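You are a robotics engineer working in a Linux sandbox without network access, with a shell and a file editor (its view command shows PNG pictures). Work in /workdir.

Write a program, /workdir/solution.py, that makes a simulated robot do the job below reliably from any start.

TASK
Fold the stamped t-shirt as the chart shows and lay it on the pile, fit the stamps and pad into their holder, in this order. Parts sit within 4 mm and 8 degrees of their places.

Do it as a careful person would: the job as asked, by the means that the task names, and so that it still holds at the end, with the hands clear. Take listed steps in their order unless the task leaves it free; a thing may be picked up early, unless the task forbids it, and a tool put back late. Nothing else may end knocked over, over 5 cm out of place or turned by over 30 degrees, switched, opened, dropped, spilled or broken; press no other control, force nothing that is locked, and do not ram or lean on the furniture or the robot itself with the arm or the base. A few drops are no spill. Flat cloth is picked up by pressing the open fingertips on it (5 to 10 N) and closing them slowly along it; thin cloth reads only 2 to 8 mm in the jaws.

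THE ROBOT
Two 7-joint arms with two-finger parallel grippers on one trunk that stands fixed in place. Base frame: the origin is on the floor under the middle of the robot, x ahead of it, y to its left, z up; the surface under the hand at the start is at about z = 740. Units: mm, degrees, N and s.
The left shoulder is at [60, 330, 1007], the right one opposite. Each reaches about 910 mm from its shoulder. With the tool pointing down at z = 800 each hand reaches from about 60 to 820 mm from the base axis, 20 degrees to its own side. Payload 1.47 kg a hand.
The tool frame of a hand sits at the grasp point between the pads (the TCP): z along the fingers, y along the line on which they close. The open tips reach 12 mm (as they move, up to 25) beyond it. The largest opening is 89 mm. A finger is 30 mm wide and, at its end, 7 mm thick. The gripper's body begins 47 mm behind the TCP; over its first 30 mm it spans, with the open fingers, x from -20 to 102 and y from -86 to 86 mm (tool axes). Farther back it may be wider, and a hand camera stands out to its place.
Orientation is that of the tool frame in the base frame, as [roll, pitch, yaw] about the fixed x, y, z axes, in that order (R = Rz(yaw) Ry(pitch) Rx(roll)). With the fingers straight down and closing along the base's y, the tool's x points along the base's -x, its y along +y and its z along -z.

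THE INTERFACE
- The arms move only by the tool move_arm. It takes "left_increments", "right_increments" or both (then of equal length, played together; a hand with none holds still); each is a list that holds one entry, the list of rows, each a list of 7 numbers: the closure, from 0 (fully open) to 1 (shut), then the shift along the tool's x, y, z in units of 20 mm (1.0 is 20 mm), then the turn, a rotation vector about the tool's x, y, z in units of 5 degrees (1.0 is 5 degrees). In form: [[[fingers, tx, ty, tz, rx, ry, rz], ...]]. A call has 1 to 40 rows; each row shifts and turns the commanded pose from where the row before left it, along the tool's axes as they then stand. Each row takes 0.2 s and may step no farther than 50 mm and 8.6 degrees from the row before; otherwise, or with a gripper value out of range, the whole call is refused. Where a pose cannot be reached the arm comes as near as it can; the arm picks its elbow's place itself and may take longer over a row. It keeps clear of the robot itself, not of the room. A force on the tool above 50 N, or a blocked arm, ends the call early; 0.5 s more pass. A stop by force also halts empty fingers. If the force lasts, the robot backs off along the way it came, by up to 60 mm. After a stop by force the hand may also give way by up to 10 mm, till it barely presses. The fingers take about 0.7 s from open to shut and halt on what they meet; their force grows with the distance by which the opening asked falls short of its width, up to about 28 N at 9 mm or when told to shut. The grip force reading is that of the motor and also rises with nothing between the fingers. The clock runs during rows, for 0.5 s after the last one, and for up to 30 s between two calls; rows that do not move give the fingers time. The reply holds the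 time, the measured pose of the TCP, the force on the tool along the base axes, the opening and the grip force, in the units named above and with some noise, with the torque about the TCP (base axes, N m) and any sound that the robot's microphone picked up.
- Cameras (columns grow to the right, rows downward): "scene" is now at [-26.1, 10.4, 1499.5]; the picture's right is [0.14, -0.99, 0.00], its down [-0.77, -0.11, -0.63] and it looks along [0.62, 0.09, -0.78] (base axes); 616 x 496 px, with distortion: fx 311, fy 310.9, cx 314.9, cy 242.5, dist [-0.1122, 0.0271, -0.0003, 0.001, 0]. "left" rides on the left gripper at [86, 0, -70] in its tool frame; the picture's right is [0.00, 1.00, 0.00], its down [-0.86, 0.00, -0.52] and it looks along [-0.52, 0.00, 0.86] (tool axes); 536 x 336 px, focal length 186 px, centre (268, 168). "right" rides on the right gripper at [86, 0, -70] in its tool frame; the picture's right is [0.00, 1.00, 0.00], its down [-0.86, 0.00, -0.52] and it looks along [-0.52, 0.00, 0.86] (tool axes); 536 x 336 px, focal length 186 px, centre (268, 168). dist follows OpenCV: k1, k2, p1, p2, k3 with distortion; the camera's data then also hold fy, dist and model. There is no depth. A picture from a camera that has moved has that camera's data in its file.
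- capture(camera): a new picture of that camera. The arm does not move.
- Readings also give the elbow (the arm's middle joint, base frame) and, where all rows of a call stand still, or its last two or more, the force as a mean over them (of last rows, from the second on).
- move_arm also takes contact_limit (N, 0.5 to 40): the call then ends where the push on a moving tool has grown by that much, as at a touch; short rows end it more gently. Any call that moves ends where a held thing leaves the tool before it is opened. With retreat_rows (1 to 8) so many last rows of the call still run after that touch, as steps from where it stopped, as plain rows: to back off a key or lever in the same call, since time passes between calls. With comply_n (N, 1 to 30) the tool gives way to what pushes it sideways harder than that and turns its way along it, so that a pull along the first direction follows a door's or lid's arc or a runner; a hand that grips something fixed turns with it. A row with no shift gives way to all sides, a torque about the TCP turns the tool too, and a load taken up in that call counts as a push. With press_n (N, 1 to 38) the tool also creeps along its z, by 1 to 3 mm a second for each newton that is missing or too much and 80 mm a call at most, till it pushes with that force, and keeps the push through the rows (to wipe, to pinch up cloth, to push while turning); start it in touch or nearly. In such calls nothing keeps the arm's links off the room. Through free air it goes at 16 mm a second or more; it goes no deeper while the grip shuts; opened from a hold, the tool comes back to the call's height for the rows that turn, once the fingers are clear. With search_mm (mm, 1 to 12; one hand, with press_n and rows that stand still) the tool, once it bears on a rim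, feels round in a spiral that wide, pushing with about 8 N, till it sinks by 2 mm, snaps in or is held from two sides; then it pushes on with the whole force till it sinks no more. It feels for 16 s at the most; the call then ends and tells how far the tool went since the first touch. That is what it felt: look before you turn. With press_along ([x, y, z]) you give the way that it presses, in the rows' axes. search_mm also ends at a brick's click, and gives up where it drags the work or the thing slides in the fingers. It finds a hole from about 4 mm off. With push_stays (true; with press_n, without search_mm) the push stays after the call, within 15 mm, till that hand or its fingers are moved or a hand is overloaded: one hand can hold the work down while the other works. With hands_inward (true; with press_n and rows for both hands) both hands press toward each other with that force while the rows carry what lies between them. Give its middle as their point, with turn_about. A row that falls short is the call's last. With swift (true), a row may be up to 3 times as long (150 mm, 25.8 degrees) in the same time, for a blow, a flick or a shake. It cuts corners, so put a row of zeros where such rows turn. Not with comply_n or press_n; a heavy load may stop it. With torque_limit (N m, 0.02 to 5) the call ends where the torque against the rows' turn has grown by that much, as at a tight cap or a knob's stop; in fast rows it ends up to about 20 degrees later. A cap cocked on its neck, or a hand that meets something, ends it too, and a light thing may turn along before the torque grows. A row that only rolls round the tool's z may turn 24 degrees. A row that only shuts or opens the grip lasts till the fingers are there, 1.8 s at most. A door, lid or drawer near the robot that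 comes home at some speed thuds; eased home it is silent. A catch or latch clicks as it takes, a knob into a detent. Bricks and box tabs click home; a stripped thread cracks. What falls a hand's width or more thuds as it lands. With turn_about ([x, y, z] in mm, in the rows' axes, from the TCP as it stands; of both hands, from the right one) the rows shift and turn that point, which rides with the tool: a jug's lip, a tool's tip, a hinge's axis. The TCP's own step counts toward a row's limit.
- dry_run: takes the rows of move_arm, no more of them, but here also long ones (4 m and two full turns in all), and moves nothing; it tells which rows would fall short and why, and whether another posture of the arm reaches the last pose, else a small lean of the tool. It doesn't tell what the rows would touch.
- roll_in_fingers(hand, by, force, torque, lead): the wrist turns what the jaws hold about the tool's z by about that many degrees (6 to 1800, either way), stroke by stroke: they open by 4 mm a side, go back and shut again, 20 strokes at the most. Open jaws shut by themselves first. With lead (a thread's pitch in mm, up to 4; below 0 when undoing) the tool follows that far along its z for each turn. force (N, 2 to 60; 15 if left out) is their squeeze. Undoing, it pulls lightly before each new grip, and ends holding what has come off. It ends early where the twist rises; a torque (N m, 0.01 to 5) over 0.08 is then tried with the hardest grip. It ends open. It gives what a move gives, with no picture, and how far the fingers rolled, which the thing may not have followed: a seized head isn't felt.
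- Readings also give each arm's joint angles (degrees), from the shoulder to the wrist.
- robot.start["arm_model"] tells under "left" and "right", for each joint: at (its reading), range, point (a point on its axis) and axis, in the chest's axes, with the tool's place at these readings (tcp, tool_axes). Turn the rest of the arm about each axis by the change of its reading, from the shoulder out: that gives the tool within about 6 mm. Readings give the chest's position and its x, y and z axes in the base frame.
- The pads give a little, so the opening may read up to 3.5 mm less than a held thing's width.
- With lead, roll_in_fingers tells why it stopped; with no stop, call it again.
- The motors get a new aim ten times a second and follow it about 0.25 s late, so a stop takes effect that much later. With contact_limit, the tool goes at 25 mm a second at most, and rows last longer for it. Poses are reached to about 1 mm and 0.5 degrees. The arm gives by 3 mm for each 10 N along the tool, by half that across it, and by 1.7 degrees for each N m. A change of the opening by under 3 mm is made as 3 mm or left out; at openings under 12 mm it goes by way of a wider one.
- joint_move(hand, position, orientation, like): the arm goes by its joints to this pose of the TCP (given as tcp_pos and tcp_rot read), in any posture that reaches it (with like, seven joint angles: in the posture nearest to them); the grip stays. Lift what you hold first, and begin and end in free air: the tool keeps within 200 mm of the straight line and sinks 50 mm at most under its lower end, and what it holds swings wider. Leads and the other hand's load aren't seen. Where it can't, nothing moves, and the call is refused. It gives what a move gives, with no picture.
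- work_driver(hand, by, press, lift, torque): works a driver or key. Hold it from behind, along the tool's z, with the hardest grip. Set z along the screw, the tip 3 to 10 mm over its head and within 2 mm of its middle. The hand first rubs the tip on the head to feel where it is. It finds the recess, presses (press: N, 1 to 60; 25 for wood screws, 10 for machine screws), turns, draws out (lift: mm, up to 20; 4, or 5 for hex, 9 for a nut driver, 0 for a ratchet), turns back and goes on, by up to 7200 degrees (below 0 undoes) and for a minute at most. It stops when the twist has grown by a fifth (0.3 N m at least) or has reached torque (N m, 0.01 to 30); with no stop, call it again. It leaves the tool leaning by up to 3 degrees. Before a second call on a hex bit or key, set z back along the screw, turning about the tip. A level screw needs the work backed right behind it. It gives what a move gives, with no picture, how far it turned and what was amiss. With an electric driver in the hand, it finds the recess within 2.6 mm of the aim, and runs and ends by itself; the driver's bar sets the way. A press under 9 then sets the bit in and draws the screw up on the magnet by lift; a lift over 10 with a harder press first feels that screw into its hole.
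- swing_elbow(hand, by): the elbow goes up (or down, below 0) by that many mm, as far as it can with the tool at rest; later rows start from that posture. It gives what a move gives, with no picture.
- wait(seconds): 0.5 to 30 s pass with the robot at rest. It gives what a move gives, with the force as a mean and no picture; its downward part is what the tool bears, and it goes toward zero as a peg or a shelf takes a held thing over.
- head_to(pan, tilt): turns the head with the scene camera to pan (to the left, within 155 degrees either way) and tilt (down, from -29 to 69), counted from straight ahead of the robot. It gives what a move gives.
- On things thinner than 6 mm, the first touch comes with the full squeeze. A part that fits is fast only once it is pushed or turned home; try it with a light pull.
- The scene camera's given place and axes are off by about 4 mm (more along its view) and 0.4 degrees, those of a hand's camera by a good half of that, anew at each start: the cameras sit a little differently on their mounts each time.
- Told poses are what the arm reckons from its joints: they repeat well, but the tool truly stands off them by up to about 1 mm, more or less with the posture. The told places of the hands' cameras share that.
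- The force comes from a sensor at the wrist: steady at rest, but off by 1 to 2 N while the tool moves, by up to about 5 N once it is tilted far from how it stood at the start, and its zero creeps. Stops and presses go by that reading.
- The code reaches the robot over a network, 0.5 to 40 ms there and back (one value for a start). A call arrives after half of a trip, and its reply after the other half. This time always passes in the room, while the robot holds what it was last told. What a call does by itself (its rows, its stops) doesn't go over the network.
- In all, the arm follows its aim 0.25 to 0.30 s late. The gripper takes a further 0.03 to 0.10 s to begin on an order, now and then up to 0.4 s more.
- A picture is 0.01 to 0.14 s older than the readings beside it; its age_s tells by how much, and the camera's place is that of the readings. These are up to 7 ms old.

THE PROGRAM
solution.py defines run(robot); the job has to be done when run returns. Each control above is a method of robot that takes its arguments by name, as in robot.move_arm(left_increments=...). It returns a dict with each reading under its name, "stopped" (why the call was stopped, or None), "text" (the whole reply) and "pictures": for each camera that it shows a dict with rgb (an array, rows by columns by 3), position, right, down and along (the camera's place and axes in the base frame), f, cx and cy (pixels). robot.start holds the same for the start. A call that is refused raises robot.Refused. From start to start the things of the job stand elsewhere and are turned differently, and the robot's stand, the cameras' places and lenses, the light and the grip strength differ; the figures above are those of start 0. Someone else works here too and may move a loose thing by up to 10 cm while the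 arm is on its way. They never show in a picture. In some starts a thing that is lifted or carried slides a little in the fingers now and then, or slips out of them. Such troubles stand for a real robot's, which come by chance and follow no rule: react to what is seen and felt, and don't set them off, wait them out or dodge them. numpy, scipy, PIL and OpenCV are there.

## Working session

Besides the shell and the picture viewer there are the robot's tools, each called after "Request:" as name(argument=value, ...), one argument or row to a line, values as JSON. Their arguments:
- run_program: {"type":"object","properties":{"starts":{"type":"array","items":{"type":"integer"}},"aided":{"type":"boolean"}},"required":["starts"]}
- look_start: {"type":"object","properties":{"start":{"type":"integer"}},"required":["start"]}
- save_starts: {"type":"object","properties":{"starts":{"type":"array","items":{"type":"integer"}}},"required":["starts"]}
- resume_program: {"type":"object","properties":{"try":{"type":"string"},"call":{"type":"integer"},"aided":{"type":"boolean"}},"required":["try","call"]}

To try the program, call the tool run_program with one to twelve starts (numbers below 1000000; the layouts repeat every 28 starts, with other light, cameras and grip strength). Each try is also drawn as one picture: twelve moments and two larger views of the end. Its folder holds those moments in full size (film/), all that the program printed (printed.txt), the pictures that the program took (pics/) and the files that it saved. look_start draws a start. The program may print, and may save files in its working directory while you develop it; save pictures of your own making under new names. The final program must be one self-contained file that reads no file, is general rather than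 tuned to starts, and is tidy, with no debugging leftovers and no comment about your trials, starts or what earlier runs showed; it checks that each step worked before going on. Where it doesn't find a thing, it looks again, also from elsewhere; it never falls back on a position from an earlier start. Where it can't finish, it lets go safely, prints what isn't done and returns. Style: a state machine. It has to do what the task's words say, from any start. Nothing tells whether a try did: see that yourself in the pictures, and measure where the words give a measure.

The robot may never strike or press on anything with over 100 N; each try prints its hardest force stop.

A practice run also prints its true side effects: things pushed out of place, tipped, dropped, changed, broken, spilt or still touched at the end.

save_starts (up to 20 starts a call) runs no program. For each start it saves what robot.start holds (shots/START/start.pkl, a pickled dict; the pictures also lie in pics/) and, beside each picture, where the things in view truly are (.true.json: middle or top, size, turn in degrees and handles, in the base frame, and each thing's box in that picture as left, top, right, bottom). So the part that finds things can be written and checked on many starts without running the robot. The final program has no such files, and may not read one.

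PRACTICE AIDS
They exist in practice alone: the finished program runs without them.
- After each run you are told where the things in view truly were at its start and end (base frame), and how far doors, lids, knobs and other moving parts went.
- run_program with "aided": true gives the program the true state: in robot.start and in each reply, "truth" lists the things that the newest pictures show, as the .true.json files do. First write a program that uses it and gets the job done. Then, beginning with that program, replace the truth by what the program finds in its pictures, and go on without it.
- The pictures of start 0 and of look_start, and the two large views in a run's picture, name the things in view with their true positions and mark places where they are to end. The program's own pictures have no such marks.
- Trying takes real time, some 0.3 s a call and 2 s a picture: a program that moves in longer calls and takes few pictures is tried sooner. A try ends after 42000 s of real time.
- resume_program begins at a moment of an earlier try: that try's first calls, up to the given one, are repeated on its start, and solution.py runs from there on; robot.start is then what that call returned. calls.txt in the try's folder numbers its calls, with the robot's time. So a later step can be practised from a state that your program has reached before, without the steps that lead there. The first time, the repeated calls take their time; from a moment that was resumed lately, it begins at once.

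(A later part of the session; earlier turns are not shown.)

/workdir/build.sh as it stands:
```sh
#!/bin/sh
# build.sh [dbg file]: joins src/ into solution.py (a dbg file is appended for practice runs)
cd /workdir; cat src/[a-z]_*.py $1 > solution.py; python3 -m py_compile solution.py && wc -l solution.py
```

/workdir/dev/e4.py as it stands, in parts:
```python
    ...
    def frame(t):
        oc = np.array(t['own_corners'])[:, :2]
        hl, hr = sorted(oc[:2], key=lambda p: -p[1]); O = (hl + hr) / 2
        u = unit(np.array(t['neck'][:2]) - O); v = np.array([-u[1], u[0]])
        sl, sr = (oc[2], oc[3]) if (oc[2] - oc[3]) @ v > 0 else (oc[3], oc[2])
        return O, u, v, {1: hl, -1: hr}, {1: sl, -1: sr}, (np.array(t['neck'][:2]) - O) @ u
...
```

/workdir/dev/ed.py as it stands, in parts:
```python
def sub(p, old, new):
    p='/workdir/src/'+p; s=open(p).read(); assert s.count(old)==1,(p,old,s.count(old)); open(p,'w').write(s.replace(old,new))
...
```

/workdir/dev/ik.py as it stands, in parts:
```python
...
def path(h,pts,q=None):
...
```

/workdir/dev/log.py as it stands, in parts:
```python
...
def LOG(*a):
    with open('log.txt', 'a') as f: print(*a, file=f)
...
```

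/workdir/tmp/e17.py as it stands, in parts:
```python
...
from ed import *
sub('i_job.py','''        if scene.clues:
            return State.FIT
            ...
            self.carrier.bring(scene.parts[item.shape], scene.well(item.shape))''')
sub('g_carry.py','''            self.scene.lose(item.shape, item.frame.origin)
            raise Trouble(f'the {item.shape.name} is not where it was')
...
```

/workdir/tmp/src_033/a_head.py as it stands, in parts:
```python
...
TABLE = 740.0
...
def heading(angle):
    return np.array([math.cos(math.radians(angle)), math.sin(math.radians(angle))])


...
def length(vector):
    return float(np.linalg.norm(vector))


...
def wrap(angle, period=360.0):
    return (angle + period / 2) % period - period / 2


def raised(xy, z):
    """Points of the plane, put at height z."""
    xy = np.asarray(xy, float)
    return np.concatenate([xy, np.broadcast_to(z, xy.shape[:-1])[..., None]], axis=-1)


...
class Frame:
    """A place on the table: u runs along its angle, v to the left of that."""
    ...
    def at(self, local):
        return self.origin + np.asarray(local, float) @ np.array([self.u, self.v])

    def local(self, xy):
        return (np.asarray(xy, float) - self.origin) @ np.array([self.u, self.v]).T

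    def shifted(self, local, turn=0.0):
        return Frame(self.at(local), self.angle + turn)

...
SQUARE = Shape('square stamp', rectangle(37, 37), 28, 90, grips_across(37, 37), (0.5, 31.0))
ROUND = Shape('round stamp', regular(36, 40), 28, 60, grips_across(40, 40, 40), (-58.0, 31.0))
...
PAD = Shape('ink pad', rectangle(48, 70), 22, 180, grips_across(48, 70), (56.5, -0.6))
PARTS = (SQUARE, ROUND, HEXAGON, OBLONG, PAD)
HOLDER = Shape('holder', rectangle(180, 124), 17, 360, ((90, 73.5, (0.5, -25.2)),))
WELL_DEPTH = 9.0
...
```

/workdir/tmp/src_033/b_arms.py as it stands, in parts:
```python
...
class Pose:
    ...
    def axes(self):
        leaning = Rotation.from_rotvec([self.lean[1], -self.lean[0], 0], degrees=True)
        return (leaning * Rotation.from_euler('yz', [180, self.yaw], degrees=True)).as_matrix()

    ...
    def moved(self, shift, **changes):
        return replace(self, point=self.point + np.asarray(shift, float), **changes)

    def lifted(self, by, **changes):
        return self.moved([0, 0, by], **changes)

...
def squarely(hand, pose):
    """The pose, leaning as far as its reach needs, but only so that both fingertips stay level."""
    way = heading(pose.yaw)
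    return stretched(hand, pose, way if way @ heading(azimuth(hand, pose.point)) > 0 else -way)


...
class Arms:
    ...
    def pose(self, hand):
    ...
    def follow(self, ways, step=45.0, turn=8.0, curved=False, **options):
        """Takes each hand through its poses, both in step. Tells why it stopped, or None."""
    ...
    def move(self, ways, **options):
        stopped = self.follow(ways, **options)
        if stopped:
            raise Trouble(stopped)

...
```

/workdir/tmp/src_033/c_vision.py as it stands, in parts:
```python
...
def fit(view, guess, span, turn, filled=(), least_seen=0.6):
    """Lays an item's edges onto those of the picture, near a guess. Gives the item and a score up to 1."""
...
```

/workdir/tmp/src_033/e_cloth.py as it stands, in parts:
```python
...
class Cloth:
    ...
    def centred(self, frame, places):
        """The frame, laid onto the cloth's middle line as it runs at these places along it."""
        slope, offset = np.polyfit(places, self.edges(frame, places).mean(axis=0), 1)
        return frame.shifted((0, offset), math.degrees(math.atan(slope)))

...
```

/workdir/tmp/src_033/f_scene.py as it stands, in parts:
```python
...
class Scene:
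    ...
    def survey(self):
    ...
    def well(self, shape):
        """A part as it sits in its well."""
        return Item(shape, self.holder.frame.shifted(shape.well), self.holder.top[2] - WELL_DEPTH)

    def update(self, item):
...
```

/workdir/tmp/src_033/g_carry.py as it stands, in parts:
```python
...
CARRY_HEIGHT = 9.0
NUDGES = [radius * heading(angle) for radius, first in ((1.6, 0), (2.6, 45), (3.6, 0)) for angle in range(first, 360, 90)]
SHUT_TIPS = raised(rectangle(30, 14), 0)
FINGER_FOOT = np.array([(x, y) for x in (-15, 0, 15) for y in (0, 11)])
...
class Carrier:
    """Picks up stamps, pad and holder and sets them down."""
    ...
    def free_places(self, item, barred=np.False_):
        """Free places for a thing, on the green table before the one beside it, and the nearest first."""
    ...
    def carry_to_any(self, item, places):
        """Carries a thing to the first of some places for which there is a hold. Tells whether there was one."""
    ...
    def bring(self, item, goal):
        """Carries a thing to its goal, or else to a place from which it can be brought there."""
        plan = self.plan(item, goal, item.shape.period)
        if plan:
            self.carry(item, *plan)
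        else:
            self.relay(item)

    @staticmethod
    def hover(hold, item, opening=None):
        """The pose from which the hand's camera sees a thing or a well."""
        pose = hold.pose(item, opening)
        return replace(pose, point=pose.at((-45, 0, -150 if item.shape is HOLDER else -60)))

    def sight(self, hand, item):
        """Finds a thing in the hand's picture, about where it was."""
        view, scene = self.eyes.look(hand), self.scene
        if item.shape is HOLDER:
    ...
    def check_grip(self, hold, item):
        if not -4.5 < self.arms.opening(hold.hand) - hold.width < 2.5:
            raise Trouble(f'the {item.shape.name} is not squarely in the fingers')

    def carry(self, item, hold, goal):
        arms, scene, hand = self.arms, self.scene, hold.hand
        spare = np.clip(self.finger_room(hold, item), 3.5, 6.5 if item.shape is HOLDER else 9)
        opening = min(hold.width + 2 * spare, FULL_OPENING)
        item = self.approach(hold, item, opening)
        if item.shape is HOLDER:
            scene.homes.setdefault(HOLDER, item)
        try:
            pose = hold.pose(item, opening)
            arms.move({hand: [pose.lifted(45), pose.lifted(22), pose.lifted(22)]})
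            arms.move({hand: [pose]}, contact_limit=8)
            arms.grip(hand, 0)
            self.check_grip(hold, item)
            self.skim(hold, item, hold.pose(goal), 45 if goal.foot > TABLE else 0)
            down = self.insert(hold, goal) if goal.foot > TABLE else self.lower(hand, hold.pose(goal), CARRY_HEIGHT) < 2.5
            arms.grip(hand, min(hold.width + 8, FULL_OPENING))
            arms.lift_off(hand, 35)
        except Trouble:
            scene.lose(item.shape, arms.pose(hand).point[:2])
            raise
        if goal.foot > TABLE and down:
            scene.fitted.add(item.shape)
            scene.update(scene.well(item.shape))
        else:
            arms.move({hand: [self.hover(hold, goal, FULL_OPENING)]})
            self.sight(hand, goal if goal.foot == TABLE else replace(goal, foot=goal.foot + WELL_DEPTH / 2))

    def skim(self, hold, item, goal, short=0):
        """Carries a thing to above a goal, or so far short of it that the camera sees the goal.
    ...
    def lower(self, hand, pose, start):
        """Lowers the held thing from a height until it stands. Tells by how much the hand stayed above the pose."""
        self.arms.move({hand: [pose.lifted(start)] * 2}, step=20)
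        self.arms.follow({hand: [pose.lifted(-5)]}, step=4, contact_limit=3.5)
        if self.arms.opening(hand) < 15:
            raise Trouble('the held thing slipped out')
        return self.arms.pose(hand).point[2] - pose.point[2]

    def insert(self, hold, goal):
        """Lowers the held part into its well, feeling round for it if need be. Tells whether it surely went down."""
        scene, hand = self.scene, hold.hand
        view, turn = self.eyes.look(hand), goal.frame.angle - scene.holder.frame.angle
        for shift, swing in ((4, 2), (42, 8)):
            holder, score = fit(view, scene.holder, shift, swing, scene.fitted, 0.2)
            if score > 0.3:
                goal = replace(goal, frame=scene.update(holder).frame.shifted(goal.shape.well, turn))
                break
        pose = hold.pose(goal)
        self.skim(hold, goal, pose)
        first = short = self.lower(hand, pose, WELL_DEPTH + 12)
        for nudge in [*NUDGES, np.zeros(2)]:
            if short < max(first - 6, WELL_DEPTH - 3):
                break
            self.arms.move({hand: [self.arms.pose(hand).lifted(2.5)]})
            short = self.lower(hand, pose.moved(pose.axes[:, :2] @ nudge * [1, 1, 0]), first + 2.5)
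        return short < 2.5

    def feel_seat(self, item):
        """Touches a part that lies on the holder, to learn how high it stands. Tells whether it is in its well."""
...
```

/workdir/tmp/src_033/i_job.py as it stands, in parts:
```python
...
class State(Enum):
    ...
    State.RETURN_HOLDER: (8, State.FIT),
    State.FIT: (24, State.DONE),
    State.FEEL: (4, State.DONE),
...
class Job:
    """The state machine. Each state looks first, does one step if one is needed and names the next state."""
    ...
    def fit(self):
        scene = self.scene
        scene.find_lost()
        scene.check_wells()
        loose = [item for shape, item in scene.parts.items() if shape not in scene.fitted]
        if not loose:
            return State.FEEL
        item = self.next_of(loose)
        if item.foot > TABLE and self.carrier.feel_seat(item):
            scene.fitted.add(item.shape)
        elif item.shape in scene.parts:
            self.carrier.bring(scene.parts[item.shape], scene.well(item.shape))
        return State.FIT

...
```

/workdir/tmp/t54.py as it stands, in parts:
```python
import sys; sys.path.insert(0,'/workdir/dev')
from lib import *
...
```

```bash
cd /workdir; for s in 572 507 527; do echo == $s; grep -h '^@\|Trace\|Error\|TROUBLE' runs/034_start$s/log.txt | awk '/^@ try/{print $3,$4,"|",$15,$16,$18,"yaw",$20; next}{print}' | cut -c1-420; done
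```

```text
== 572
@ holder (623.5,176.0,183.2) camdir -90 Hold(hand='left', closing=0.0, width=48, middle=(0, 0), lean=0)
0 0 | | -0.55 z yaw yaw
-2.1 -1.6 | | -2.53 z yaw yaw
-2.1 -0.8 | -0.1] | -1.12 yaw 9.8
-2.1 0 | | -2.74 z yaw yaw
-2.1 0.8 | | -3.10 z yaw yaw
-2.1 1.6 | | -3.20 z yaw yaw
-1.4 -1.6 | | -2.10 z yaw yaw
-1.4 -0.8 | -0.1] | -0.35 yaw 9.5
-1.4 0 | | -1.01 z yaw yaw
-1.4 0.8 | ] | 1.55 yaw 9.5
-1.4 1.6 | -0.1] | 1.96 yaw 9.6
-0.7 -1.6 | ] | -1.61 yaw 9.9
-0.7 -0.8 | ] | -0.02 yaw 8.8
-0.7 0 | -0.1] | 0.19 yaw 3.2
-0.7 0.8 | | -0.49 z yaw yaw
-0.7 1.6 | -0.1] | 1.51 yaw 9.8
0 -1.6 | ] | -1.74 yaw 9.8
0 -0.8 | -0.1] | -0.47 yaw 8.8
0 0 | ] | -0.32 yaw 2.6
0 0.8 | | -0.47 z yaw yaw
0 1.6 | | -0.09 z yaw yaw
0.7 -1.6 | | 1.03 z yaw yaw
0.7 -0.8 | -0.1] | -1.20 yaw 9.4
0.7 0 | | 0.29 z yaw yaw
0.7 0.8 | -0.1] | 1.29 yaw 2.3
0.7 1.6 | -0.1] | 1.40 yaw 9.6
1.4 -1.6 | ] | -0.80 yaw 8.8
1.4 -0.8 | ] | -0.94 yaw 3.5
1.4 0 | -0.1] | 0.40 yaw 9.4
1.4 0.8 | -0.1] | 1.46 yaw 9.4
1.4 1.6 | | 1.21 z yaw yaw
@ holder (621.9,177.3,183.2) 0.34763782099814905
@ search 2.5 0 0 | 2.49 0.03 z 8.8 yaw 0.17 lean [ 0.1 -0.1] | 6.84 -2.93 z 0.3 yaw -0.03 lean [-0.1  0.1] 17.6 None | t: 189.5 / left_tcp_pos: [558.4, 177.3, 782.2] / left_tcp_rot: [179.9, 0.1, 93.2] / left_contact_force: [0.1, -2.5, 5.1] / left_mean force: [-0.53, 0.04, 7.32] / left_wrist_torque: [0.11, -0.1, -0.07] / left_opening: 48.0 / left_grasp_force: 27.5 / left_joint angles: [5.2, 25.7, 12.3, 116.5, -8.5, 38
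@ holder (614.8,183.0,182.8) 0.35246706111922865
@ search -2.5 1.5 0 | -2.20 1.06 z 9.4 yaw 0.00 lean [ 0.1 -0.1] | 2.43 1.45 z 0.5 yaw -0.10 lean [ 0.6 -0. ] 7.0 stopped in row 2 (left hand): it sank and bears again, or is held from two sides; the commanded pose is now the measured one | t: 201.8 / left_tcp_pos: [556.2, 179.3, 782.4] / left_tcp_rot: [-179.4, 0.0, 92.7] / left_contact_force: [-0.3, 0.0, 0.7] / left_mean force: [-0.45, 0.92, 6.61] / left_wrist_torqu
@ holder (611.2,182.6,182.6) 0.37920635335030106
@ search 1 -2.5 1.5 | -0.09 -2.64 z 9.4 yaw 1.68 lean [0. 0.] | -1.31 2.14 z 0.0 yaw -0.03 lean [0.11 1.2 ] 17.0 stopped in row 2 (left hand): it sank and bears again, or is held from two sides; the commanded pose is now the measured one | t: 224.2 / left_tcp_pos: [556.2, 179.1, 781.9] / left_tcp_rot: [-179.9, 1.2, 92.6] / left_contact_force: [-0.1, -0.2, 0.6] / left_mean force: [-0.46, 0.15, 7.22] / left_wrist_torqu
@ holder (611.7,182.4,183.2) 0.3796215453812527
@ search -2 -2 -2 | -1.71 -2.11 z 9.2 yaw -2.19 lean [-0.11 -0.2 ] | 1.65 -0.50 z -0.2 yaw -1.79 lean [0.32 0.49] 7.2 stopped in row 2 (left hand): it sank and bears again, or is held from two sides; the commanded pose is now the measured one | t: 236.8 / left_tcp_pos: [553.7, 180.5, 781.7] / left_tcp_rot: [-179.7, 0.5, 91.4] / left_contact_force: [-0.3, 0.3, 0.1] / left_mean force: [-0.96, 0.53, 6.67] / left_wrist_t
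@ holder (609.0,183.2,181.9) 0.37601815958377144
== 507
@ holder (705.1,222.4,90.3) camdir -90 Hold(hand='left', closing=0.0, width=48, middle=(0, 0), lean=0)
0 0 | | 0.08 z yaw yaw
!! TROUBLE stopped in row 3 (left hand): the held thing left the tool; the commanded pose is now the measured one
== 527
@ holder (653.4,150.3,-84.0) camdir -90 Hold(hand='left', closing=180.0, width=48, middle=(0, 0), lean=0)
0 0 | | 0.61 z yaw yaw
-2.1 -1.6 | | -2.24 z yaw yaw
-2.1 -0.8 | ] | -0.92 yaw 8.2
-2.1 0 | | -2.00 z yaw yaw
-2.1 0.8 | ] | 1.35 yaw 8.4
-2.1 1.6 | ] | 1.24 yaw 8.1
-1.4 -1.6 | ] | -1.75 yaw 8.1
-1.4 -0.8 | | -1.69 z yaw yaw
-1.4 0 | -0.1] | 0.05 yaw 8.1
-1.4 0.8 | -0.1] | -0.08 yaw 7.8
-1.4 1.6 | ] | 1.78 yaw 8.1
-0.7 -1.6 | | -0.44 z yaw yaw
-0.7 -0.8 | | -0.20 z yaw yaw
-0.7 0 | -0.3] | -0.39 yaw 7.0
-0.7 0.8 | -0.3] | 0.66 yaw 3.1
-0.7 1.6 | | 0.40 z yaw yaw
0 -1.6 | | -0.09 z yaw yaw
0 -0.8 | -0.3] | -0.80 yaw 3.8
0 0 | | 0.33 z yaw yaw
0 0.8 | | -0.83 z yaw yaw
0 1.6 | | 0.50 z yaw yaw
0.7 -1.6 | | -0.18 z yaw yaw
0.7 -0.8 | | 1.33 z yaw yaw
0.7 0 | | 0.60 z yaw yaw
0.7 0.8 | -0.3] | 1.13 yaw 8.1
0.7 1.6 | | 0.96 z yaw yaw
1.4 -1.6 | | 1.71 z yaw yaw
1.4 -0.8 | | 1.64 z yaw yaw
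1.4 0 | -0.4] | -0.01 yaw 7.6
1.4 0.8 | | 1.43 z yaw yaw
1.4 1.6 | | 1.80 z yaw yaw
@ holder (651.9,151.0,-83.8) 0.3277435831298256
@ search 2.5 0 0 | 3.06 -0.16 z 7.6 yaw 0.10 lean [0.1 0. ] | -1.39 0.26 z -1.3 yaw 0.30 lean [-0.1 -0.1] 10.2 stopped in row 2 (left hand): it sank and bears again, or is held from two sides; the commanded pose is now the measured one | t: 177.2 / left_tcp_pos: [657.6, 96.1, 780.6] / left_tcp_rot: [179.9, -0.1, -173.5] / left_contact_force: [-1.5, 0.5, 2.1] / left_mean force: [-0.86, 0.53, 6.92] / left_wrist_torque:
@ holder (650.7,151.5,-83.4) 0.33159819284235165
@ search -2.5 1.5 0 | -2.48 2.15 z 7.0 yaw -0.05 lean [ 0.  -0.1] | 0.10 0.01 z -1.6 yaw -0.05 lean [0. 0.] 5.1 stopped in row 2 (left hand): it sank and bears again, or is held from two sides; the commanded pose is now the measured one | t: 187.6 / left_tcp_pos: [656.6, 95.2, 780.3] / left_tcp_rot: [-180.0, 0.0, -173.5] / left_contact_force: [-0.4, 0.1, 0.8] / left_mean force: [-0.71, 0.55, 6.05] / left_wrist_torque
@ holder (648.3,152.3,-83.4) 0.33531079225650134
@ search 1 -2.5 1.5 | 0.90 -1.57 z 4.7 yaw 1.49 lean [-0.1  0.1] | -0.02 -3.98 z -0.8 yaw 0.39 lean [ 0.15 -2.8 ] 6.8 stopped in row 2 (left hand): it sank and bears again, or is held from two sides; the commanded pose is now the measured one | t: 200.0 / left_tcp_pos: [651.4, 95.9, 781.1] / left_tcp_rot: [-179.9, -2.8, -173.0] / left_contact_force: [-0.6, 0.0, 1.2] / left_mean force: [0.3, 0.06, 6.88] / left_wrist_t
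@ holder (648.1,152.7,-83.4) 0.32573345083355065
@ search -2 -2 -2 | -1.66 -1.22 z 6.2 yaw -1.94 lean [ 0.1 -0.2] | -7.72 -3.48 z -1.6 yaw -2.04 lean [ 0.09 -0.4 ] 17.5 None | t: 223.0 / left_tcp_pos: [649.9, 103.9, 780.3] / left_tcp_rot: [-179.9, -0.4, -175.4] / left_contact_force: [-2.3, -0.9, 8.6] / left_mean force: [-0.13, -0.19, 7.32] / left_wrist_torque: [0.24, -0.08, 0.05] / left_opening: 48.0 / left_grasp_force: 19.9 / left_joint angles: [-9.9, 53.9, 43.6, 
@ holder (643.8,160.9,-86.1) 0.2765959337762132
```

```bash
cd /workdir; cat > tmp/t55.py <<'E'
import sys,re
for s in sys.argv[2:]:
    print('==',s)
    for l in open(f'/workdir/runs/{sys.argv[1]}_start{s}/log.txt'):
        if l.startswith('@ try'):
            a,b,c=l.split('|'); n=lambda x:[float(y) for y in re.findall(r'-?\d+\.?\d*',x)]
            a,b,c=n(a),n(b),n(c); print('ask %4.1f %4.1f  above %5.2f %5.2f  end %5.2f %5.2f z %4.1f yaw %5.2f T %s'%(*a,*b[:2],*c[:4],c[6:9]))
E
python3 tmp/t55.py 034 572 527; tail -22 runs/034_start507/log.txt | cut -c1-220
```

```text
== 572
ask  0.0  0.0  above  0.35  0.17  end -0.55  0.11 z  3.0 yaw -0.16 T [-0.03, -0.03, 0.0]
ask -2.1 -1.6  above -2.15 -1.76  end -2.53 -1.24 z  9.8 yaw  0.14 T [-0.02, -0.04, -0.01]
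ask -2.1 -0.8  above -1.90 -1.57  end -2.12 -1.12 z  9.8 yaw  0.14 T [-0.03, -0.04, 0.01]
ask -2.1  0.0  above -2.32 -0.02  end -2.74 -0.30 z  9.7 yaw -0.26 T [0.03, -0.01, 0.01]
ask -2.1  0.8  above -2.27  0.88  end -3.10  1.14 z  9.7 yaw  0.24 T [-0.05, -0.03, 0.0]
ask -2.1  1.6  above -1.91  2.23  end -3.20  1.09 z  9.5 yaw -0.16 T [0.02, -0.03, 0.0]
ask -1.4 -1.6  above -1.07 -1.40  end -2.10 -1.16 z  9.5 yaw  0.24 T [0.0, -0.03, -0.01]
ask -1.4 -0.8  above -1.27 -1.40  end -1.66 -0.35 z  9.5 yaw -0.16 T [-0.04, -0.02, -0.01]
ask -1.4  0.0  above -1.43 -0.39  end -1.01 -0.35 z  9.1 yaw -0.26 T [-0.02, -0.01, -0.01]
ask -1.4  0.8  above -2.09  0.88  end -1.46  1.55 z  9.5 yaw  0.34 T [-0.07, -0.04, 0.0]
ask -1.4  1.6  above -1.60  1.53  end -1.59  1.96 z  9.6 yaw -0.16 T [-0.05, -0.01, 0.0]
ask -0.7 -1.6  above -1.20 -1.87  end -1.49 -1.61 z  9.9 yaw  0.14 T [-0.01, -0.01, 0.01]
ask -0.7 -0.8  above -1.12 -0.46  end -0.97 -0.02 z  8.8 yaw  0.04 T [-0.04, -0.02, 0.01]
ask -0.7  0.0  above -1.13 -0.31  end -0.51  0.19 z  3.2 yaw  0.04 T [-0.02, -0.02, 0.0]
ask -0.7  0.8  above -0.51  1.37  end -0.49  0.36 z  3.4 yaw  0.04 T [-0.04, 0.0, 0.0]
ask -0.7  1.6  above -1.21  1.80  end -0.59  1.51 z  9.8 yaw  0.04 T [-0.03, 0.02, -0.01]
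ask  0.0 -1.6  above  0.44 -1.37  end -0.08 -1.74 z  9.8 yaw  0.04 T [0.01, 0.01, -0.01]
ask  0.0 -0.8  above  0.29 -0.79  end -1.00 -0.47 z  8.8 yaw  0.04 T [-0.04, -0.05, 0.0]
ask  0.0  0.0  above -0.27  0.18  end -0.19 -0.32 z  2.6 yaw  0.04 T [-0.02, -0.05, 0.01]
ask  0.0  0.8  above  0.10  1.09  end -0.47  1.72 z  9.5 yaw -0.06 T [-0.07, 0.0, -0.01]
ask  0.0  1.6  above -0.77  2.23  end -0.09  1.79 z  9.6 yaw -0.06 T [-0.08, 0.02, 0.0]
ask  0.7 -1.6  above  0.35 -1.63  end  1.03 -1.13 z  9.8 yaw -0.06 T [-0.04, -0.02, 0.0]
ask  0.7 -0.8  above  0.92 -1.22  end  0.42 -1.20 z  9.4 yaw -0.06 T [-0.02, 0.03, 0.0]
ask  0.7  0.0  above  0.95 -0.03  end  0.29 -0.03 z  2.6 yaw -0.06 T [-0.05, -0.07, 0.01]
ask  0.7  0.8  above  0.66  0.50  end  0.54  1.29 z  2.3 yaw  0.04 T [-0.03, 0.0, 0.0]
ask  0.7  1.6  above  0.40  1.21  end  0.61  1.40 z  9.6 yaw  0.04 T [-0.08, -0.05, -0.01]
ask  1.4 -1.6  above  1.30 -2.21  end  1.30 -0.80 z  8.8 yaw  0.04 T [-0.04, -0.02, -0.01]
ask  1.4 -0.8  above  1.63 -1.33  end  1.20 -0.94 z  3.5 yaw  0.04 T [-0.06, 0.01, 0.0]
ask  1.4  0.0  above  1.40  0.15  end  1.31  0.40 z  9.4 yaw  0.04 T [-0.07, -0.03, -0.01]
ask  1.4  0.8  above  1.65  1.04  end  1.07  1.46 z  9.4 yaw -0.06 T [-0.08, -0.01, -0.01]
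ask  1.4  1.6  above  1.18  1.65  end  1.21  2.29 z  9.5 yaw -0.06 T [-0.07, -0.03, 0.01]
== 527
ask  0.0  0.0  above  0.45  0.69  end  0.61 -0.45 z  2.2 yaw -0.22 T [-0.02, -0.03, 0.0]
ask -2.1 -1.6  above -2.37 -1.27  end -2.24 -1.31 z  8.3 yaw -0.22 T [-0.04, 0.01, 0.01]
ask -2.1 -0.8  above -2.50 -1.09  end -2.18 -0.92 z  8.2 yaw  0.28 T [0.01, 0.0, 0.0]
ask -2.1  0.0  above -2.73 -0.05  end -2.00  0.89 z  8.1 yaw -0.22 T [0.01, -0.01, 0.0]
ask -2.1  0.8  above -2.17  1.09  end -1.78  1.35 z  8.4 yaw  0.08 T [0.01, -0.04, 0.0]
ask -2.1  1.6  above -1.97  1.47  end -2.09  1.24 z  8.1 yaw  0.08 T [-0.01, 0.0, 0.0]
ask -1.4 -1.6  above -0.63 -1.09  end -0.50 -1.75 z  8.1 yaw -0.42 T [0.01, -0.01, 0.01]
ask -1.4 -0.8  above -0.99 -0.93  end -1.69 -0.43 z  8.0 yaw  0.08 T [0.01, -0.06, 0.01]
ask -1.4  0.0  above -1.33  0.06  end -1.35  0.05 z  8.1 yaw  0.08 T [0.02, -0.01, 0.0]
ask -1.4  0.8  above -1.05  1.02  end -1.07 -0.08 z  7.8 yaw  0.08 T [0.01, 0.02, 0.0]
ask -1.4  1.6  above -2.11  1.16  end -1.78  1.78 z  8.1 yaw  0.08 T [0.03, 0.0, 0.0]
ask -0.7 -1.6  above -0.71 -1.74  end -0.44 -1.17 z  7.9 yaw  0.08 T [-0.02, 0.0, 0.0]
ask -0.7 -0.8  above -0.58 -1.46  end -0.20 -0.67 z  7.3 yaw -0.42 T [-0.04, -0.03, 0.0]
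ask -0.7  0.0  above -0.56 -0.12  end -1.17 -0.39 z  7.0 yaw  0.08 T [-0.02, -0.02, 0.0]
ask -0.7  0.8  above -0.50  0.48  end -1.16  0.66 z  3.1 yaw  0.08 T [0.0, -0.05, 0.0]
ask -0.7  1.6  above -0.05  1.65  end  0.40  1.43 z  8.3 yaw -0.42 T [-0.05, -0.08, 0.0]
ask  0.0 -1.6  above  0.14 -1.17  end -0.09 -1.61 z  7.8 yaw  0.08 T [-0.03, -0.02, 0.0]
ask  0.0 -0.8  above -0.12 -0.77  end -0.10 -0.80 z  3.8 yaw  0.08 T [0.0, -0.03, 0.0]
ask  0.0  0.0  above  0.41  0.25  end  0.33  0.46 z  7.6 yaw  0.08 T [0.01, -0.05, 0.0]
ask  0.0  0.8  above -0.20  0.40  end -0.83  1.00 z  2.9 yaw  0.08 T [0.0, -0.04, 0.0]
ask  0.0  1.6  above  0.31  1.77  end  0.50  2.66 z  7.9 yaw  0.08 T [-0.02, -0.08, 0.01]
ask  0.7 -1.6  above -0.06 -2.01  end -0.18 -1.50 z  7.1 yaw  0.08 T [-0.01, -0.04, 0.0]
ask  0.7 -0.8  above  0.70 -0.28  end  1.33 -0.60 z  8.2 yaw -0.42 T [-0.02, -0.11, 0.01]
ask  0.7  0.0  above  0.40 -0.25  end  0.60  0.13 z  2.7 yaw  0.08 T [0.0, -0.02, 0.0]
ask  0.7  0.8  above  1.52  0.56  end  1.51  1.13 z  8.1 yaw  0.08 T [-0.03, -0.07, 0.0]
ask  0.7  1.6  above  0.68  1.48  end  0.96  1.30 z  7.6 yaw -0.22 T [0.02, -0.07, 0.0]
ask  1.4 -1.6  above  1.54 -2.47  end  1.71 -1.19 z  7.8 yaw -0.22 T [-0.01, -0.03, -0.01]
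ask  1.4 -0.8  above  1.40 -1.26  end  1.64 -0.15 z  7.9 yaw  0.28 T [-0.02, -0.02, -0.01]
ask  1.4  0.0  above  1.56 -0.48  end  1.93 -0.01 z  7.6 yaw -0.22 T [-0.02, -0.02, 0.0]
ask  1.4  0.8  above  1.49  1.27  end  1.43  0.91 z  7.9 yaw -0.22 T [-0.03, -0.07, 0.0]
ask  1.4  1.6  above  1.59  1.14  end  1.80  2.48 z  7.8 yaw -0.02 T [-0.02, -0.02, 0.0]
44 insert<carry<bring<fit 3 t80 R225 l[705, 279, 791] j[27, -24, 18] o47.9 F[0, 0, 1] STOP stopped in row 3 (left hand): the force on the tool changed by as much as was asked; the c
@ try 0 0 | 0.19 -0.46 z 12.6 yaw -0.13 lean [0.2 0.1] | 0.08 0.08 z 9.2 yaw 0.37 lean [-0.3  0.2] [0.04, 0.02, -0.01] [-0.2, -0.2, 0.8]
45 up<insert<carry<bring 1 t81 R228 l[705, 279, 795] j[27, -23, 18] o47.9 F[0, 0, 0] 
46 insert<carry<bring<fit 3 t82 R234 l[708, 274, 797] j[27, -24, 18] o13.3 F[0, -1, 1] STOP stopped in row 3 (left hand): the held thing left the tool; the commanded pose is now the 
!! TROUBLE stopped in row 3 (left hand): the held thing left the tool; the commanded pose is now the measured one
47 let_go 1 t83 R237 l[708, 275, 797] j[27, -24, 18] o43.5 F[0, 0, 0] 
48 let_go 4 t85 R242 l[708, 274, 874] j[28, -21, 16] o43.5 F[0, 0, 0] r[170, -732, 904] j[10, 1, -94] o88.7 F[0, 0, 0] 
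49 let_go 3 t86 R245 l[708, 274, 875] j[28, -21, 16] o59.7 F[0, 0, 0] r[170, -732, 904] j[10, 1, -94] o60.0 F[0, 0, 0] 
== FIT call 49 t 86
50 travel<close_view<labels_about<likely_spots 4 t87 R248 l[695, 275, 966] j[29, -18, 14] o88.7 F[0, 0, 0] 
51 close_view<labels_about<likely_spots<find_parts PIC left
52 travel<close_view<find_parts<find_lost 4 t89 R253 l[663, 289, 859] j[30, -19, 17] o88.7 F[0, 0, 0] 
53 close_view<find_parts<find_lost<fit PIC left
  .. name_part ink(706.4,288.0,-90.1)
54 travel<close_view<sight_holder<check_wells 4 t92 R264 l[683, 224, 924] j[31, -19, 16] o88.7 F[0, 0, 0] 
55 close_view<sight_holder<check_wells<fit PIC left
56 travel<feel_seat<fit 4 t94 R272 l[708, 287, 818] j[26, -22, 12] o0.0 F[0, 0, 0] 
57 touch_down<feel_seat<fit 8 t97 R279 l[708, 288, 794] j[27, -24, 13] o0.0 F[0, 0, 1] STOP stopped in row 8 (left hand): the force on the tool changed by as much as was asked; the c
58 feel_seat<fit 3 t98 R282 l[707, 288, 833] j[28, -22, 12] o86.0 F[0, 0, 0] 
  .. feel_seat ('ink pad', True, np.float64(748.2))
== FIT call 58 t 98
== END t 97.7 real 282
```

```bash
cd /workdir
cat > dev/x6.py <<'E'

STOP = ('FEEL',); MOST = {'FIT': 6}
def _survey(self):
    self.scene.survey(); self.tries.update({s: 1 for s in PARTS if s is not PAD}); return State.FIT
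Job.survey = _survey
def insert(self, hold, goal):
    scene, hand, arms = self.scene, hold.hand, self.arms
    turn = goal.frame.angle - scene.holder.frame.angle; pose = hold.pose(goal); rng = np.random.default_rng(int(arms.readings['t'] * 10))
    def rel():
        p = arms.pose(hand); d = p.point - pose.point
        return '%.1f %.1f z %.1f yaw %.1f lean %.1f' % (*H.local(d[:2]), d[2], wrap(p.yaw - pose.yaw), length(p.lean - pose.lean))
    def up(): arms.move({hand: [arms.pose(hand).lifted(max(16 - (arms.pose(hand).point[2] - pose.point[2]), 2.5))]}, step=8)
    def look():
        old = scene.holder.frame; view = self.eyes.look(hand)
        for shift, swing in ((4, 2), (42, 8)):
            holder, score = fit(view, scene.holder, shift, swing, scene.fitted, 0.2)
            if score > 0.3: scene.update(holder); break
        LOG('@   holder moved %.1f %.1f score %.2f' % (length(scene.holder.frame.origin - old.origin), scene.holder.frame.angle - old.angle, score))
        return replace(goal, frame=scene.holder.frame.shifted(goal.shape.well, turn))
    ways = ['mm3', 'own', 'mm3', 'own'] + ['mm3', 'own'] * (goal.shape is PAD)
    for k, way in enumerate(ways):
        if k: up(); self.skim(hold, goal, pose, 45)
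        goal = look(); pose = hold.pose(goal); H = Frame(np.zeros(2), scene.holder.frame.angle)
        off = (2.0 if goal.shape is PAD else 2.6) * heading(rng.uniform(0, 360)); p = pose.moved(raised(H.at(off), 0), yaw=pose.yaw + rng.uniform(-1, 1))
        self.skim(hold, goal, p)
        short = self.lower(hand, p, WELL_DEPTH + 12); a = rel(); t = arms.readings['t']; now = arms.pose(hand)
        if short < 2.5: LOG('@', goal.shape.name, 'in at once', off.round(1), a); continue
        if way == 'mm3': stopped = arms.follow({hand: [now] * 2}, press_n=8, search_mm=3.5)
        else:
            r = np.sqrt(np.linspace(0.02, 1, 32)) * 3.0
            stopped = arms.follow({hand: [now.moved(raised(x * heading(x * 330), 0)) for x in r] + [now] * 7}, press_n=3)
        LOG('@', goal.shape.name, way, '|', a, '|', rel(), round(arms.readings['t'] - t, 1), str(stopped)[29:70])
    return arms.pose(hand).point[2] - pose.point[2] < 2.5
Carrier.insert = insert
E
./build.sh "dev/log.py dev/x6.py"
```

```text
2264 solution.py
```

Request:
run_program(
  starts=[572,527],
)

```text
start 572: the program ran to its end; ended at 402 s after 231 calls; force stops 0; side effects: none; picture: runs/035_start572/film.png
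truly, at the start (base frame, mm): stamped t-shirt middle [552.0, -147.0, 766.0], its own corners (two of the hem, then the upper outer ends) [[570.0, -152.0, 741.0], [531.0, -98.0, 741.0], [507.0, -64.0, 745.0], [623.0, -215.0, 741.0]], the middle of its top edge [542.0, -33.0, 741.0], 24% lying open; stamp holder middle [623.0, 177.0, 748.0], turned -177.0 degrees; round fabric stamp middle [325.0, 65.0, 754.0], turned 159.0 degrees; square fabric stamp middle [528.0, 338.0, 754.0], turned -179.0 degrees; hexagon fabric stamp middle [442.0, 43.0, 754.0], turned -2.0 degrees; oblong fabric stamp middle [351.0, 296.0, 754.0], turned -89.0 degrees; fabric ink pad middle [415.0, 206.0, 751.0], turned 0.0 degrees; folding chart middle [760.0, -145.0, 873.0], turned -77.0 degrees
truly, at the end (base frame, mm): stamped t-shirt middle [552.0, -147.0, 766.0], its own corners (two of the hem, then the upper outer ends) [[570.0, -152.0, 741.0], [531.0, -98.0, 741.0], [507.0, -64.0, 745.0], [623.0, -215.0, 741.0]], the middle of its top edge [542.0, -33.0, 741.0], 24% lying open; stamp holder middle [602.0, 181.0, 748.0], turned -180.0 degrees; round fabric stamp middle [659.0, 150.0, 762.0], turned -177.0 degrees; square fabric stamp middle [602.0, 149.0, 762.0], turned 91.0 degrees; hexagon fabric stamp middle [660.0, 210.0, 762.0], turned 0.0 degrees; oblong fabric stamp middle [602.0, 207.0, 762.0], turned -180.0 degrees; fabric ink pad middle [546.0, 181.0, 759.0], turned 1.0 degrees; folded t-shirt middle [448.0, -542.0, 771.0], turned -76.0 degrees; folding chart middle [760.0, -145.0, 873.0], turned -77.0 degrees; folded t-shirt middle [458.0, -530.0, 750.0], turned -79.0 degrees
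Trying to fit the stamps and the pad: the hexagon stamp is not squarely in the fingers

start 527: the program ran to its end; ended at 362 s after 218 calls; force stops 0; side effects: none; picture: runs/035_start527/film.png
truly, at the start (base frame, mm): stamped t-shirt middle [532.0, -147.0, 766.0], its own corners (two of the hem, then the upper outer ends) [[550.0, -153.0, 741.0], [513.0, -98.0, 741.0], [489.0, -63.0, 745.0], [602.0, -217.0, 741.0]], the middle of its top edge [525.0, -33.0, 741.0], 24% lying open; stamp holder middle [653.0, 149.0, 748.0], turned -84.0 degrees; round fabric stamp middle [352.0, 239.0, 754.0], turned -125.0 degrees; square fabric stamp middle [460.0, 49.0, 754.0], turned 136.0 degrees; hexagon fabric stamp middle [499.0, 460.0, 754.0], turned -24.0 degrees; oblong fabric stamp middle [428.0, 151.0, 754.0], turned -65.0 degrees; fabric ink pad middle [558.0, 333.0, 751.0], turned -170.0 degrees
truly, at the end (base frame, mm): stamped t-shirt middle [532.0, -147.0, 766.0], its own corners (two of the hem, then the upper outer ends) [[550.0, -153.0, 741.0], [513.0, -98.0, 741.0], [489.0, -63.0, 745.0], [602.0, -217.0, 741.0]], the middle of its top edge [525.0, -33.0, 741.0], 24% lying open; stamp holder middle [647.0, 156.0, 748.0], turned -78.0 degrees; round fabric stamp middle [666.0, 219.0, 762.0], turned -108.0 degrees; square fabric stamp middle [678.0, 162.0, 762.0], turned -167.0 degrees; hexagon fabric stamp middle [608.0, 207.0, 762.0], turned -78.0 degrees; oblong fabric stamp middle [621.0, 151.0, 762.0], turned -78.0 degrees; fabric ink pad middle [659.0, 102.0, 759.0], turned 102.0 degrees; folding chart middle [802.0, -181.0, 873.0], turned -87.0 degrees
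```

```bash
cd /workdir; for s in 572 527; do echo == $s; grep -h '^@\|Trace\|Error\|TROUBLE' runs/035_start$s/log.txt | cut -c1-170; done
```

```text
== 572
@   holder moved 0.8 -0.3 score 0.33
@ ink pad mm3 | -2.1 -0.7 z 9.6 yaw 0.5 lean 0.1 | 1.0 -0.1 z 0.2 yaw 0.4 lean 0.3 4.3  it sank and bears again, or is held from
@   holder moved 2.4 0.4 score 0.33
@ ink pad own | -0.4 -1.0 z 9.6 yaw -0.3 lean 0.1 | -0.5 -1.4 z 0.4 yaw -0.2 lean 0.1 8.4 
@   holder moved 1.2 -0.2 score 0.33
@ ink pad mm3 | -0.6 -2.1 z 9.6 yaw -0.4 lean 0.1 | 3.0 2.1 z 0.3 yaw -0.3 lean 0.3 6.9  it sank and bears again, or is held from
@   holder moved 3.8 -0.4 score 0.33
@ ink pad own | 0.7 1.4 z 9.3 yaw -0.4 lean 0.1 | 1.2 1.7 z 0.4 yaw -0.4 lean 0.0 8.4 
@   holder moved 2.0 -0.3 score 0.32
@ ink pad mm3 | -3.1 -0.1 z 9.3 yaw -0.9 lean 0.4 | 1.6 -1.1 z 0.2 yaw -1.4 lean 0.8 7.8  it sank and bears again, or is held from
@   holder moved 2.1 -1.4 score 0.33
@ ink pad own | 2.1 -0.6 z 9.4 yaw 0.7 lean 0.2 | 2.2 -1.2 z 0.4 yaw 0.7 lean 0.2 8.4 
@   holder moved 0.7 -0.0 score 0.37
@ square stamp in at once [ 2.2 -1.3] 2.2 -1.4 z 0.2 yaw -0.6 lean 0.1
@   holder moved 1.7 -0.4 score 0.37
@ square stamp own | 0.6 2.6 z 9.2 yaw -0.6 lean 0.1 | 0.9 2.7 z 0.4 yaw -0.6 lean 0.1 8.4 
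@   holder moved 3.4 -0.7 score 0.38
@ square stamp in at once [-2.1  1.5] -2.0 1.9 z 0.2 yaw 0.3 lean 0.2
@   holder moved 1.5 0.3 score 0.38
@ square stamp own | -1.9 -2.0 z 9.2 yaw 0.8 lean 0.1 | -1.2 0.0 z 0.0 yaw 0.8 lean 0.0 8.3 
!! TROUBLE the hexagon stamp is not squarely in the fingers
@   holder moved 0.9 0.1 score 0.40
@ oblong stamp mm3 | 1.2 -1.9 z 8.8 yaw 0.4 lean 0.4 | 3.7 -0.7 z -0.1 yaw 0.3 lean 0.9 4.2  it sank and bears again, or is held from
@   holder moved 4.4 0.4 score 0.42
@ oblong stamp in at once [ 2.3 -1.3] 3.4 -1.6 z 0.1 yaw -0.5 lean 0.2
@   holder moved 3.4 0.5 score 0.41
@ oblong stamp in at once [-1.8  1.9] -1.8 2.0 z -0.1 yaw 0.3 lean 0.4
@   holder moved 0.8 0.0 score 0.43
@ oblong stamp in at once [-1.6  2.1] -1.4 1.9 z -0.2 yaw -0.5 lean 0.1
@   holder moved 0.9 0.3 score 0.34
@ round stamp in at once [ 0.1 -2.6] 0.5 -2.2 z 0.8 yaw -0.9 lean 0.2
@   holder moved 1.1 0.3 score 0.35
@ round stamp own | -2.5 0.6 z 9.6 yaw -0.3 lean 0.0 | -2.8 0.3 z 0.4 yaw -0.3 lean 0.1 8.3 
@   holder moved 2.4 0.6 score 0.34
@ round stamp mm3 | 2.2 -1.3 z 8.8 yaw -0.1 lean 0.2 | 2.0 -0.6 z 0.2 yaw 0.6 lean 0.6 17.7 
@   holder moved 7.1 -4.2 score 0.34
@ round stamp in at once [2.4 1.1] 1.7 0.2 z 0.1 yaw -0.7 lean 0.4
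@   holder moved 0.5 0.3 score 0.42
@ hexagon stamp mm3 | -0.3 3.0 z 9.1 yaw 0.6 lean 0.1 | 5.0 -1.0 z -0.4 yaw 0.1 lean 0.4 7.8  it sank and bears again, or is held from
@   holder moved 4.3 1.5 score 0.42
@ hexagon stamp own | -2.8 -0.9 z 8.2 yaw 0.9 lean 0.0 | -2.7 1.1 z -0.7 yaw 0.7 lean 0.3 8.3 
@   holder moved 2.5 0.1 score 0.42
@ hexagon stamp in at once [-0.7  2.5] -0.9 2.3 z -0.4 yaw 0.6 lean 0.1
@   holder moved 1.7 -0.6 score 0.41
@ hexagon stamp own | 1.7 2.3 z 8.3 yaw 0.7 lean 0.2 | 1.8 2.6 z -0.7 yaw 0.5 lean 0.1 8.4 
== 527
@   holder moved 1.4 0.1 score 0.33
@ ink pad mm3 | -1.3 2.2 z 9.4 yaw -0.8 lean 0.2 | 0.6 0.6 z 0.6 yaw -0.7 lean 0.1 4.6  it sank and bears again, or is held from
@   holder moved 0.8 -0.3 score 0.34
@ ink pad in at once [1.7 1.1] 2.0 1.7 z 0.5 yaw -0.0 lean 0.1
@   holder moved 0.9 0.0 score 0.34
@ ink pad mm3 | -1.2 -0.2 z 9.4 yaw 0.5 lean 0.1 | 0.1 -1.2 z 0.3 yaw -0.1 lean 0.1 4.5  it sank and bears again, or is held from
@   holder moved 0.0 0.0 score 0.28
@ ink pad own | 1.2 2.0 z 9.6 yaw 0.3 lean 0.0 | 0.8 1.6 z 0.4 yaw 0.4 lean 0.1 8.4 
@   holder moved 0.7 0.4 score 0.34
@ ink pad in at once [ 1.8 -0.8] 1.9 -0.9 z 0.5 yaw -0.1 lean 0.2
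@   holder moved 0.7 -0.1 score 0.33
@ ink pad own | 2.5 0.2 z 9.3 yaw 0.8 lean 0.1 | 2.1 -0.1 z 0.3 yaw 0.8 lean 0.1 8.4 
@   holder moved 1.7 -0.2 score 0.35
@ square stamp mm3 | 0.0 -2.0 z 8.8 yaw -0.5 lean 0.2 | 0.1 -1.9 z -0.7 yaw -0.5 lean 0.1 2.4  it sank and bears again, or is held from
@   holder moved 2.1 -0.2 score 0.36
@ square stamp own | 1.2 3.3 z 8.0 yaw 0.8 lean 0.4 | 0.7 2.9 z -0.5 yaw 0.9 lean 0.1 8.3 
@   holder moved 2.4 1.0 score 0.36
@ square stamp mm3 | -2.3 -0.6 z 8.1 yaw -0.3 lean 0.4 | -2.3 -0.1 z -1.1 yaw -0.3 lean 0.4 2.6  it sank and bears again, or is held from
@   holder moved 2.6 0.1 score 0.35
@ square stamp in at once [1.4 2.2] 1.2 1.3 z -0.9 yaw 0.8 lean 0.4
@   holder moved 1.4 -0.2 score 0.37
@ oblong stamp in at once [-1.3  2.2] -0.8 2.5 z -0.5 yaw -1.1 lean 0.2
@   holder moved 1.8 -0.1 score 0.40
@ oblong stamp own | 1.7 1.8 z 6.1 yaw 0.8 lean 0.1 | 1.6 2.1 z -0.4 yaw 0.8 lean 0.1 8.3 
@   holder moved 1.9 1.2 score 0.40
@ oblong stamp mm3 | -0.2 -3.0 z 8.4 yaw 1.0 lean 0.2 | 0.0 -1.1 z 1.5 yaw 0.4 lean 1.3 5.6  it sank and bears again, or is held from
@   holder moved 0.1 0.1 score 0.40
@ oblong stamp own | -1.9 0.3 z 9.6 yaw 0.7 lean 0.0 | -2.1 -0.3 z 0.4 yaw 0.7 lean 0.1 8.3 
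@   holder moved 0.6 -0.4 score 0.43
@ round stamp mm3 | -3.4 -0.2 z 8.5 yaw -0.6 lean 0.2 | -0.9 0.4 z 1.6 yaw -0.7 lean 0.4 2.7  it sank and bears again, or is held from
@   holder moved 1.0 0.4 score 0.42
@ round stamp own | -2.1 1.7 z 6.3 yaw -0.0 lean 0.1 | -1.9 1.9 z 1.5 yaw 0.1 lean 0.3 8.4 
@   holder moved 2.6 0.2 score 0.42
@ round stamp in at once [1.9 1.7] 1.6 2.1 z 1.2 yaw -0.6 lean 0.1
@   holder moved 1.0 -0.2 score 0.44
@ round stamp own | -1.6 -1.1 z 5.1 yaw 0.7 lean 0.1 | -1.2 -2.2 z 1.6 yaw 1.1 lean 0.1 8.3 
@   holder moved 0.8 0.1 score 0.44
@ hexagon stamp in at once [2.2 1.4] 1.9 1.5 z -0.2 yaw 0.9 lean 0.0
@   holder moved 0.7 0.1 score 0.44
@ hexagon stamp own | -2.0 2.0 z 8.5 yaw -0.9 lean 0.1 | -1.3 1.5 z -0.4 yaw -0.9 lean 0.0 8.4 
@   holder moved 2.3 -0.4 score 0.43
@ hexagon stamp mm3 | -2.5 -0.1 z 8.3 yaw 0.5 lean 0.2 | -2.9 -4.1 z -1.4 yaw 0.5 lean 0.1 4.8  it sank and bears again, or is held from
@   holder moved 4.8 1.5 score 0.43
@ hexagon stamp own | -0.6 3.2 z 7.8 yaw -0.7 lean 0.2 | 0.1 2.6 z -1.2 yaw -0.7 lean 0.1 8.4 
```

```bash
cd /workdir; cat dev/ed.py; cat > tmp/e18.py <<'E'
import sys; sys.path.insert(0,'/workdir/dev')
from ed import *
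sub('g_carry.py',"""NUDGES = [radius * heading(angle) for radius, first in ((1.6, 0), (2.6, 45), (3.6, 0)) for angle in range(first, 360, 90)]
""","""SPIRAL = [raised(radius * heading(330 * radius), 0) for radius in 3 * np.sqrt(np.linspace(0.02, 1, 32))]
""")
sub('g_carry.py',"""        scene, hand = self.scene, hold.hand
        view, turn = self.eyes.look(hand)""","""        arms, scene, hand = self.arms, self.scene, hold.hand
        view, turn = self.eyes.look(hand)""")
sub('g_carry.py',"""        first = short = self.lower(hand, pose, WELL_DEPTH + 12)
        for nudge in [*NUDGES, np.zeros(2)]:
            if short < max(first - 6, WELL_DEPTH - 3):
                break
            self.arms.move({hand: [self.arms.pose(hand).lifted(2.5)]})
            short = self.lower(hand, pose.moved(pose.axes[:, :2] @ nudge * [1, 1, 0]), first + 2.5)
        return short < 2.5
""","""        if self.lower(hand, pose, WELL_DEPTH + 12) > 2.5:
            on_rim = arms.pose(hand)
            arms.move({hand: [on_rim.moved(shift) for shift in SPIRAL] + [on_rim] * 7}, press_n=3)
        if arms.pose(hand).point[2] > pose.point[2] + WELL_DEPTH / 2:
            arms.follow({hand: [arms.pose(hand)] * 2}, press_n=8, search_mm=5)
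        self.check_grip(hold, goal)
        return arms.pose(hand).point[2] < pose.point[2] + 2.5
""")
sub('g_carry.py',"""    @staticmethod
    def hover(""","""    def take_off(self, item):
        \"\"\"Sets a part that lies askew on the holder flat on the table, where it can be gripped squarely.\"\"\"
        if not self.carry_to_any(item, self.free_places(item)):
            self.bring(item, self.scene.well(item.shape))

    @staticmethod
    def hover(""")
sub('i_job.py',"""        if item.foot > TABLE and self.carrier.feel_seat(item):
            scene.fitted.add(item.shape)
        elif item.shape in scene.parts:
            self.carrier.bring(scene.parts[item.shape], scene.well(item.shape))
""","""        if item.foot == TABLE:
            self.carrier.bring(item, scene.well(item.shape))
        elif self.carrier.feel_seat(item):
            scene.fitted.add(item.shape)
        elif item.shape in scene.parts:
            self.carrier.take_off(scene.parts[item.shape])
""")
sub('i_job.py',"State.FIT: (24,","State.FIT: (32,")
E
python3 tmp/e18.py
cat > dev/x6.py <<'E'

MOST = {'FIT': 18}
def _survey(self):
    self.scene.survey(); self.scene.homes[HOLDER] = self.scene.holder; self.tries.update({s: 1 for s in (SQUARE, ROUND)}); return State.FIT
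Job.survey = _survey
_insert = Carrier.insert; SPOIL = {'ink pad': (6.5, 0), 'hexagon stamp': (-3, 6)}
def insert(self, hold, goal):
    off = SPOIL.pop(goal.shape.name, None)
    if off is None:
        r = _insert(self, hold, goal)
    else:
        pose = hold.pose(replace(goal, frame=Frame(self.scene.holder.frame.at(np.add(goal.shape.well, off)), goal.frame.angle)))
        self.skim(hold, goal, pose); self.lower(hold.hand, pose, WELL_DEPTH + 12); r = False
    LOG('@ insert', goal.shape.name, off, r); return r
Carrier.insert = insert
E
./build.sh "dev/log.py dev/x6.py"
```

```text
def sub(p, old, new):
    p='/workdir/src/'+p; s=open(p).read(); assert s.count(old)==1,(p,old,s.count(old)); open(p,'w').write(s.replace(old,new))
def cut(p, a, b):
    s=open('/workdir/src/'+p).read(); i=s.index(a); return s[i:s.index(b,i+1)] if b else s[i:]
def swap(p, a, b, new): sub(p, cut(p,a,b), new)
2252 solution.py
```

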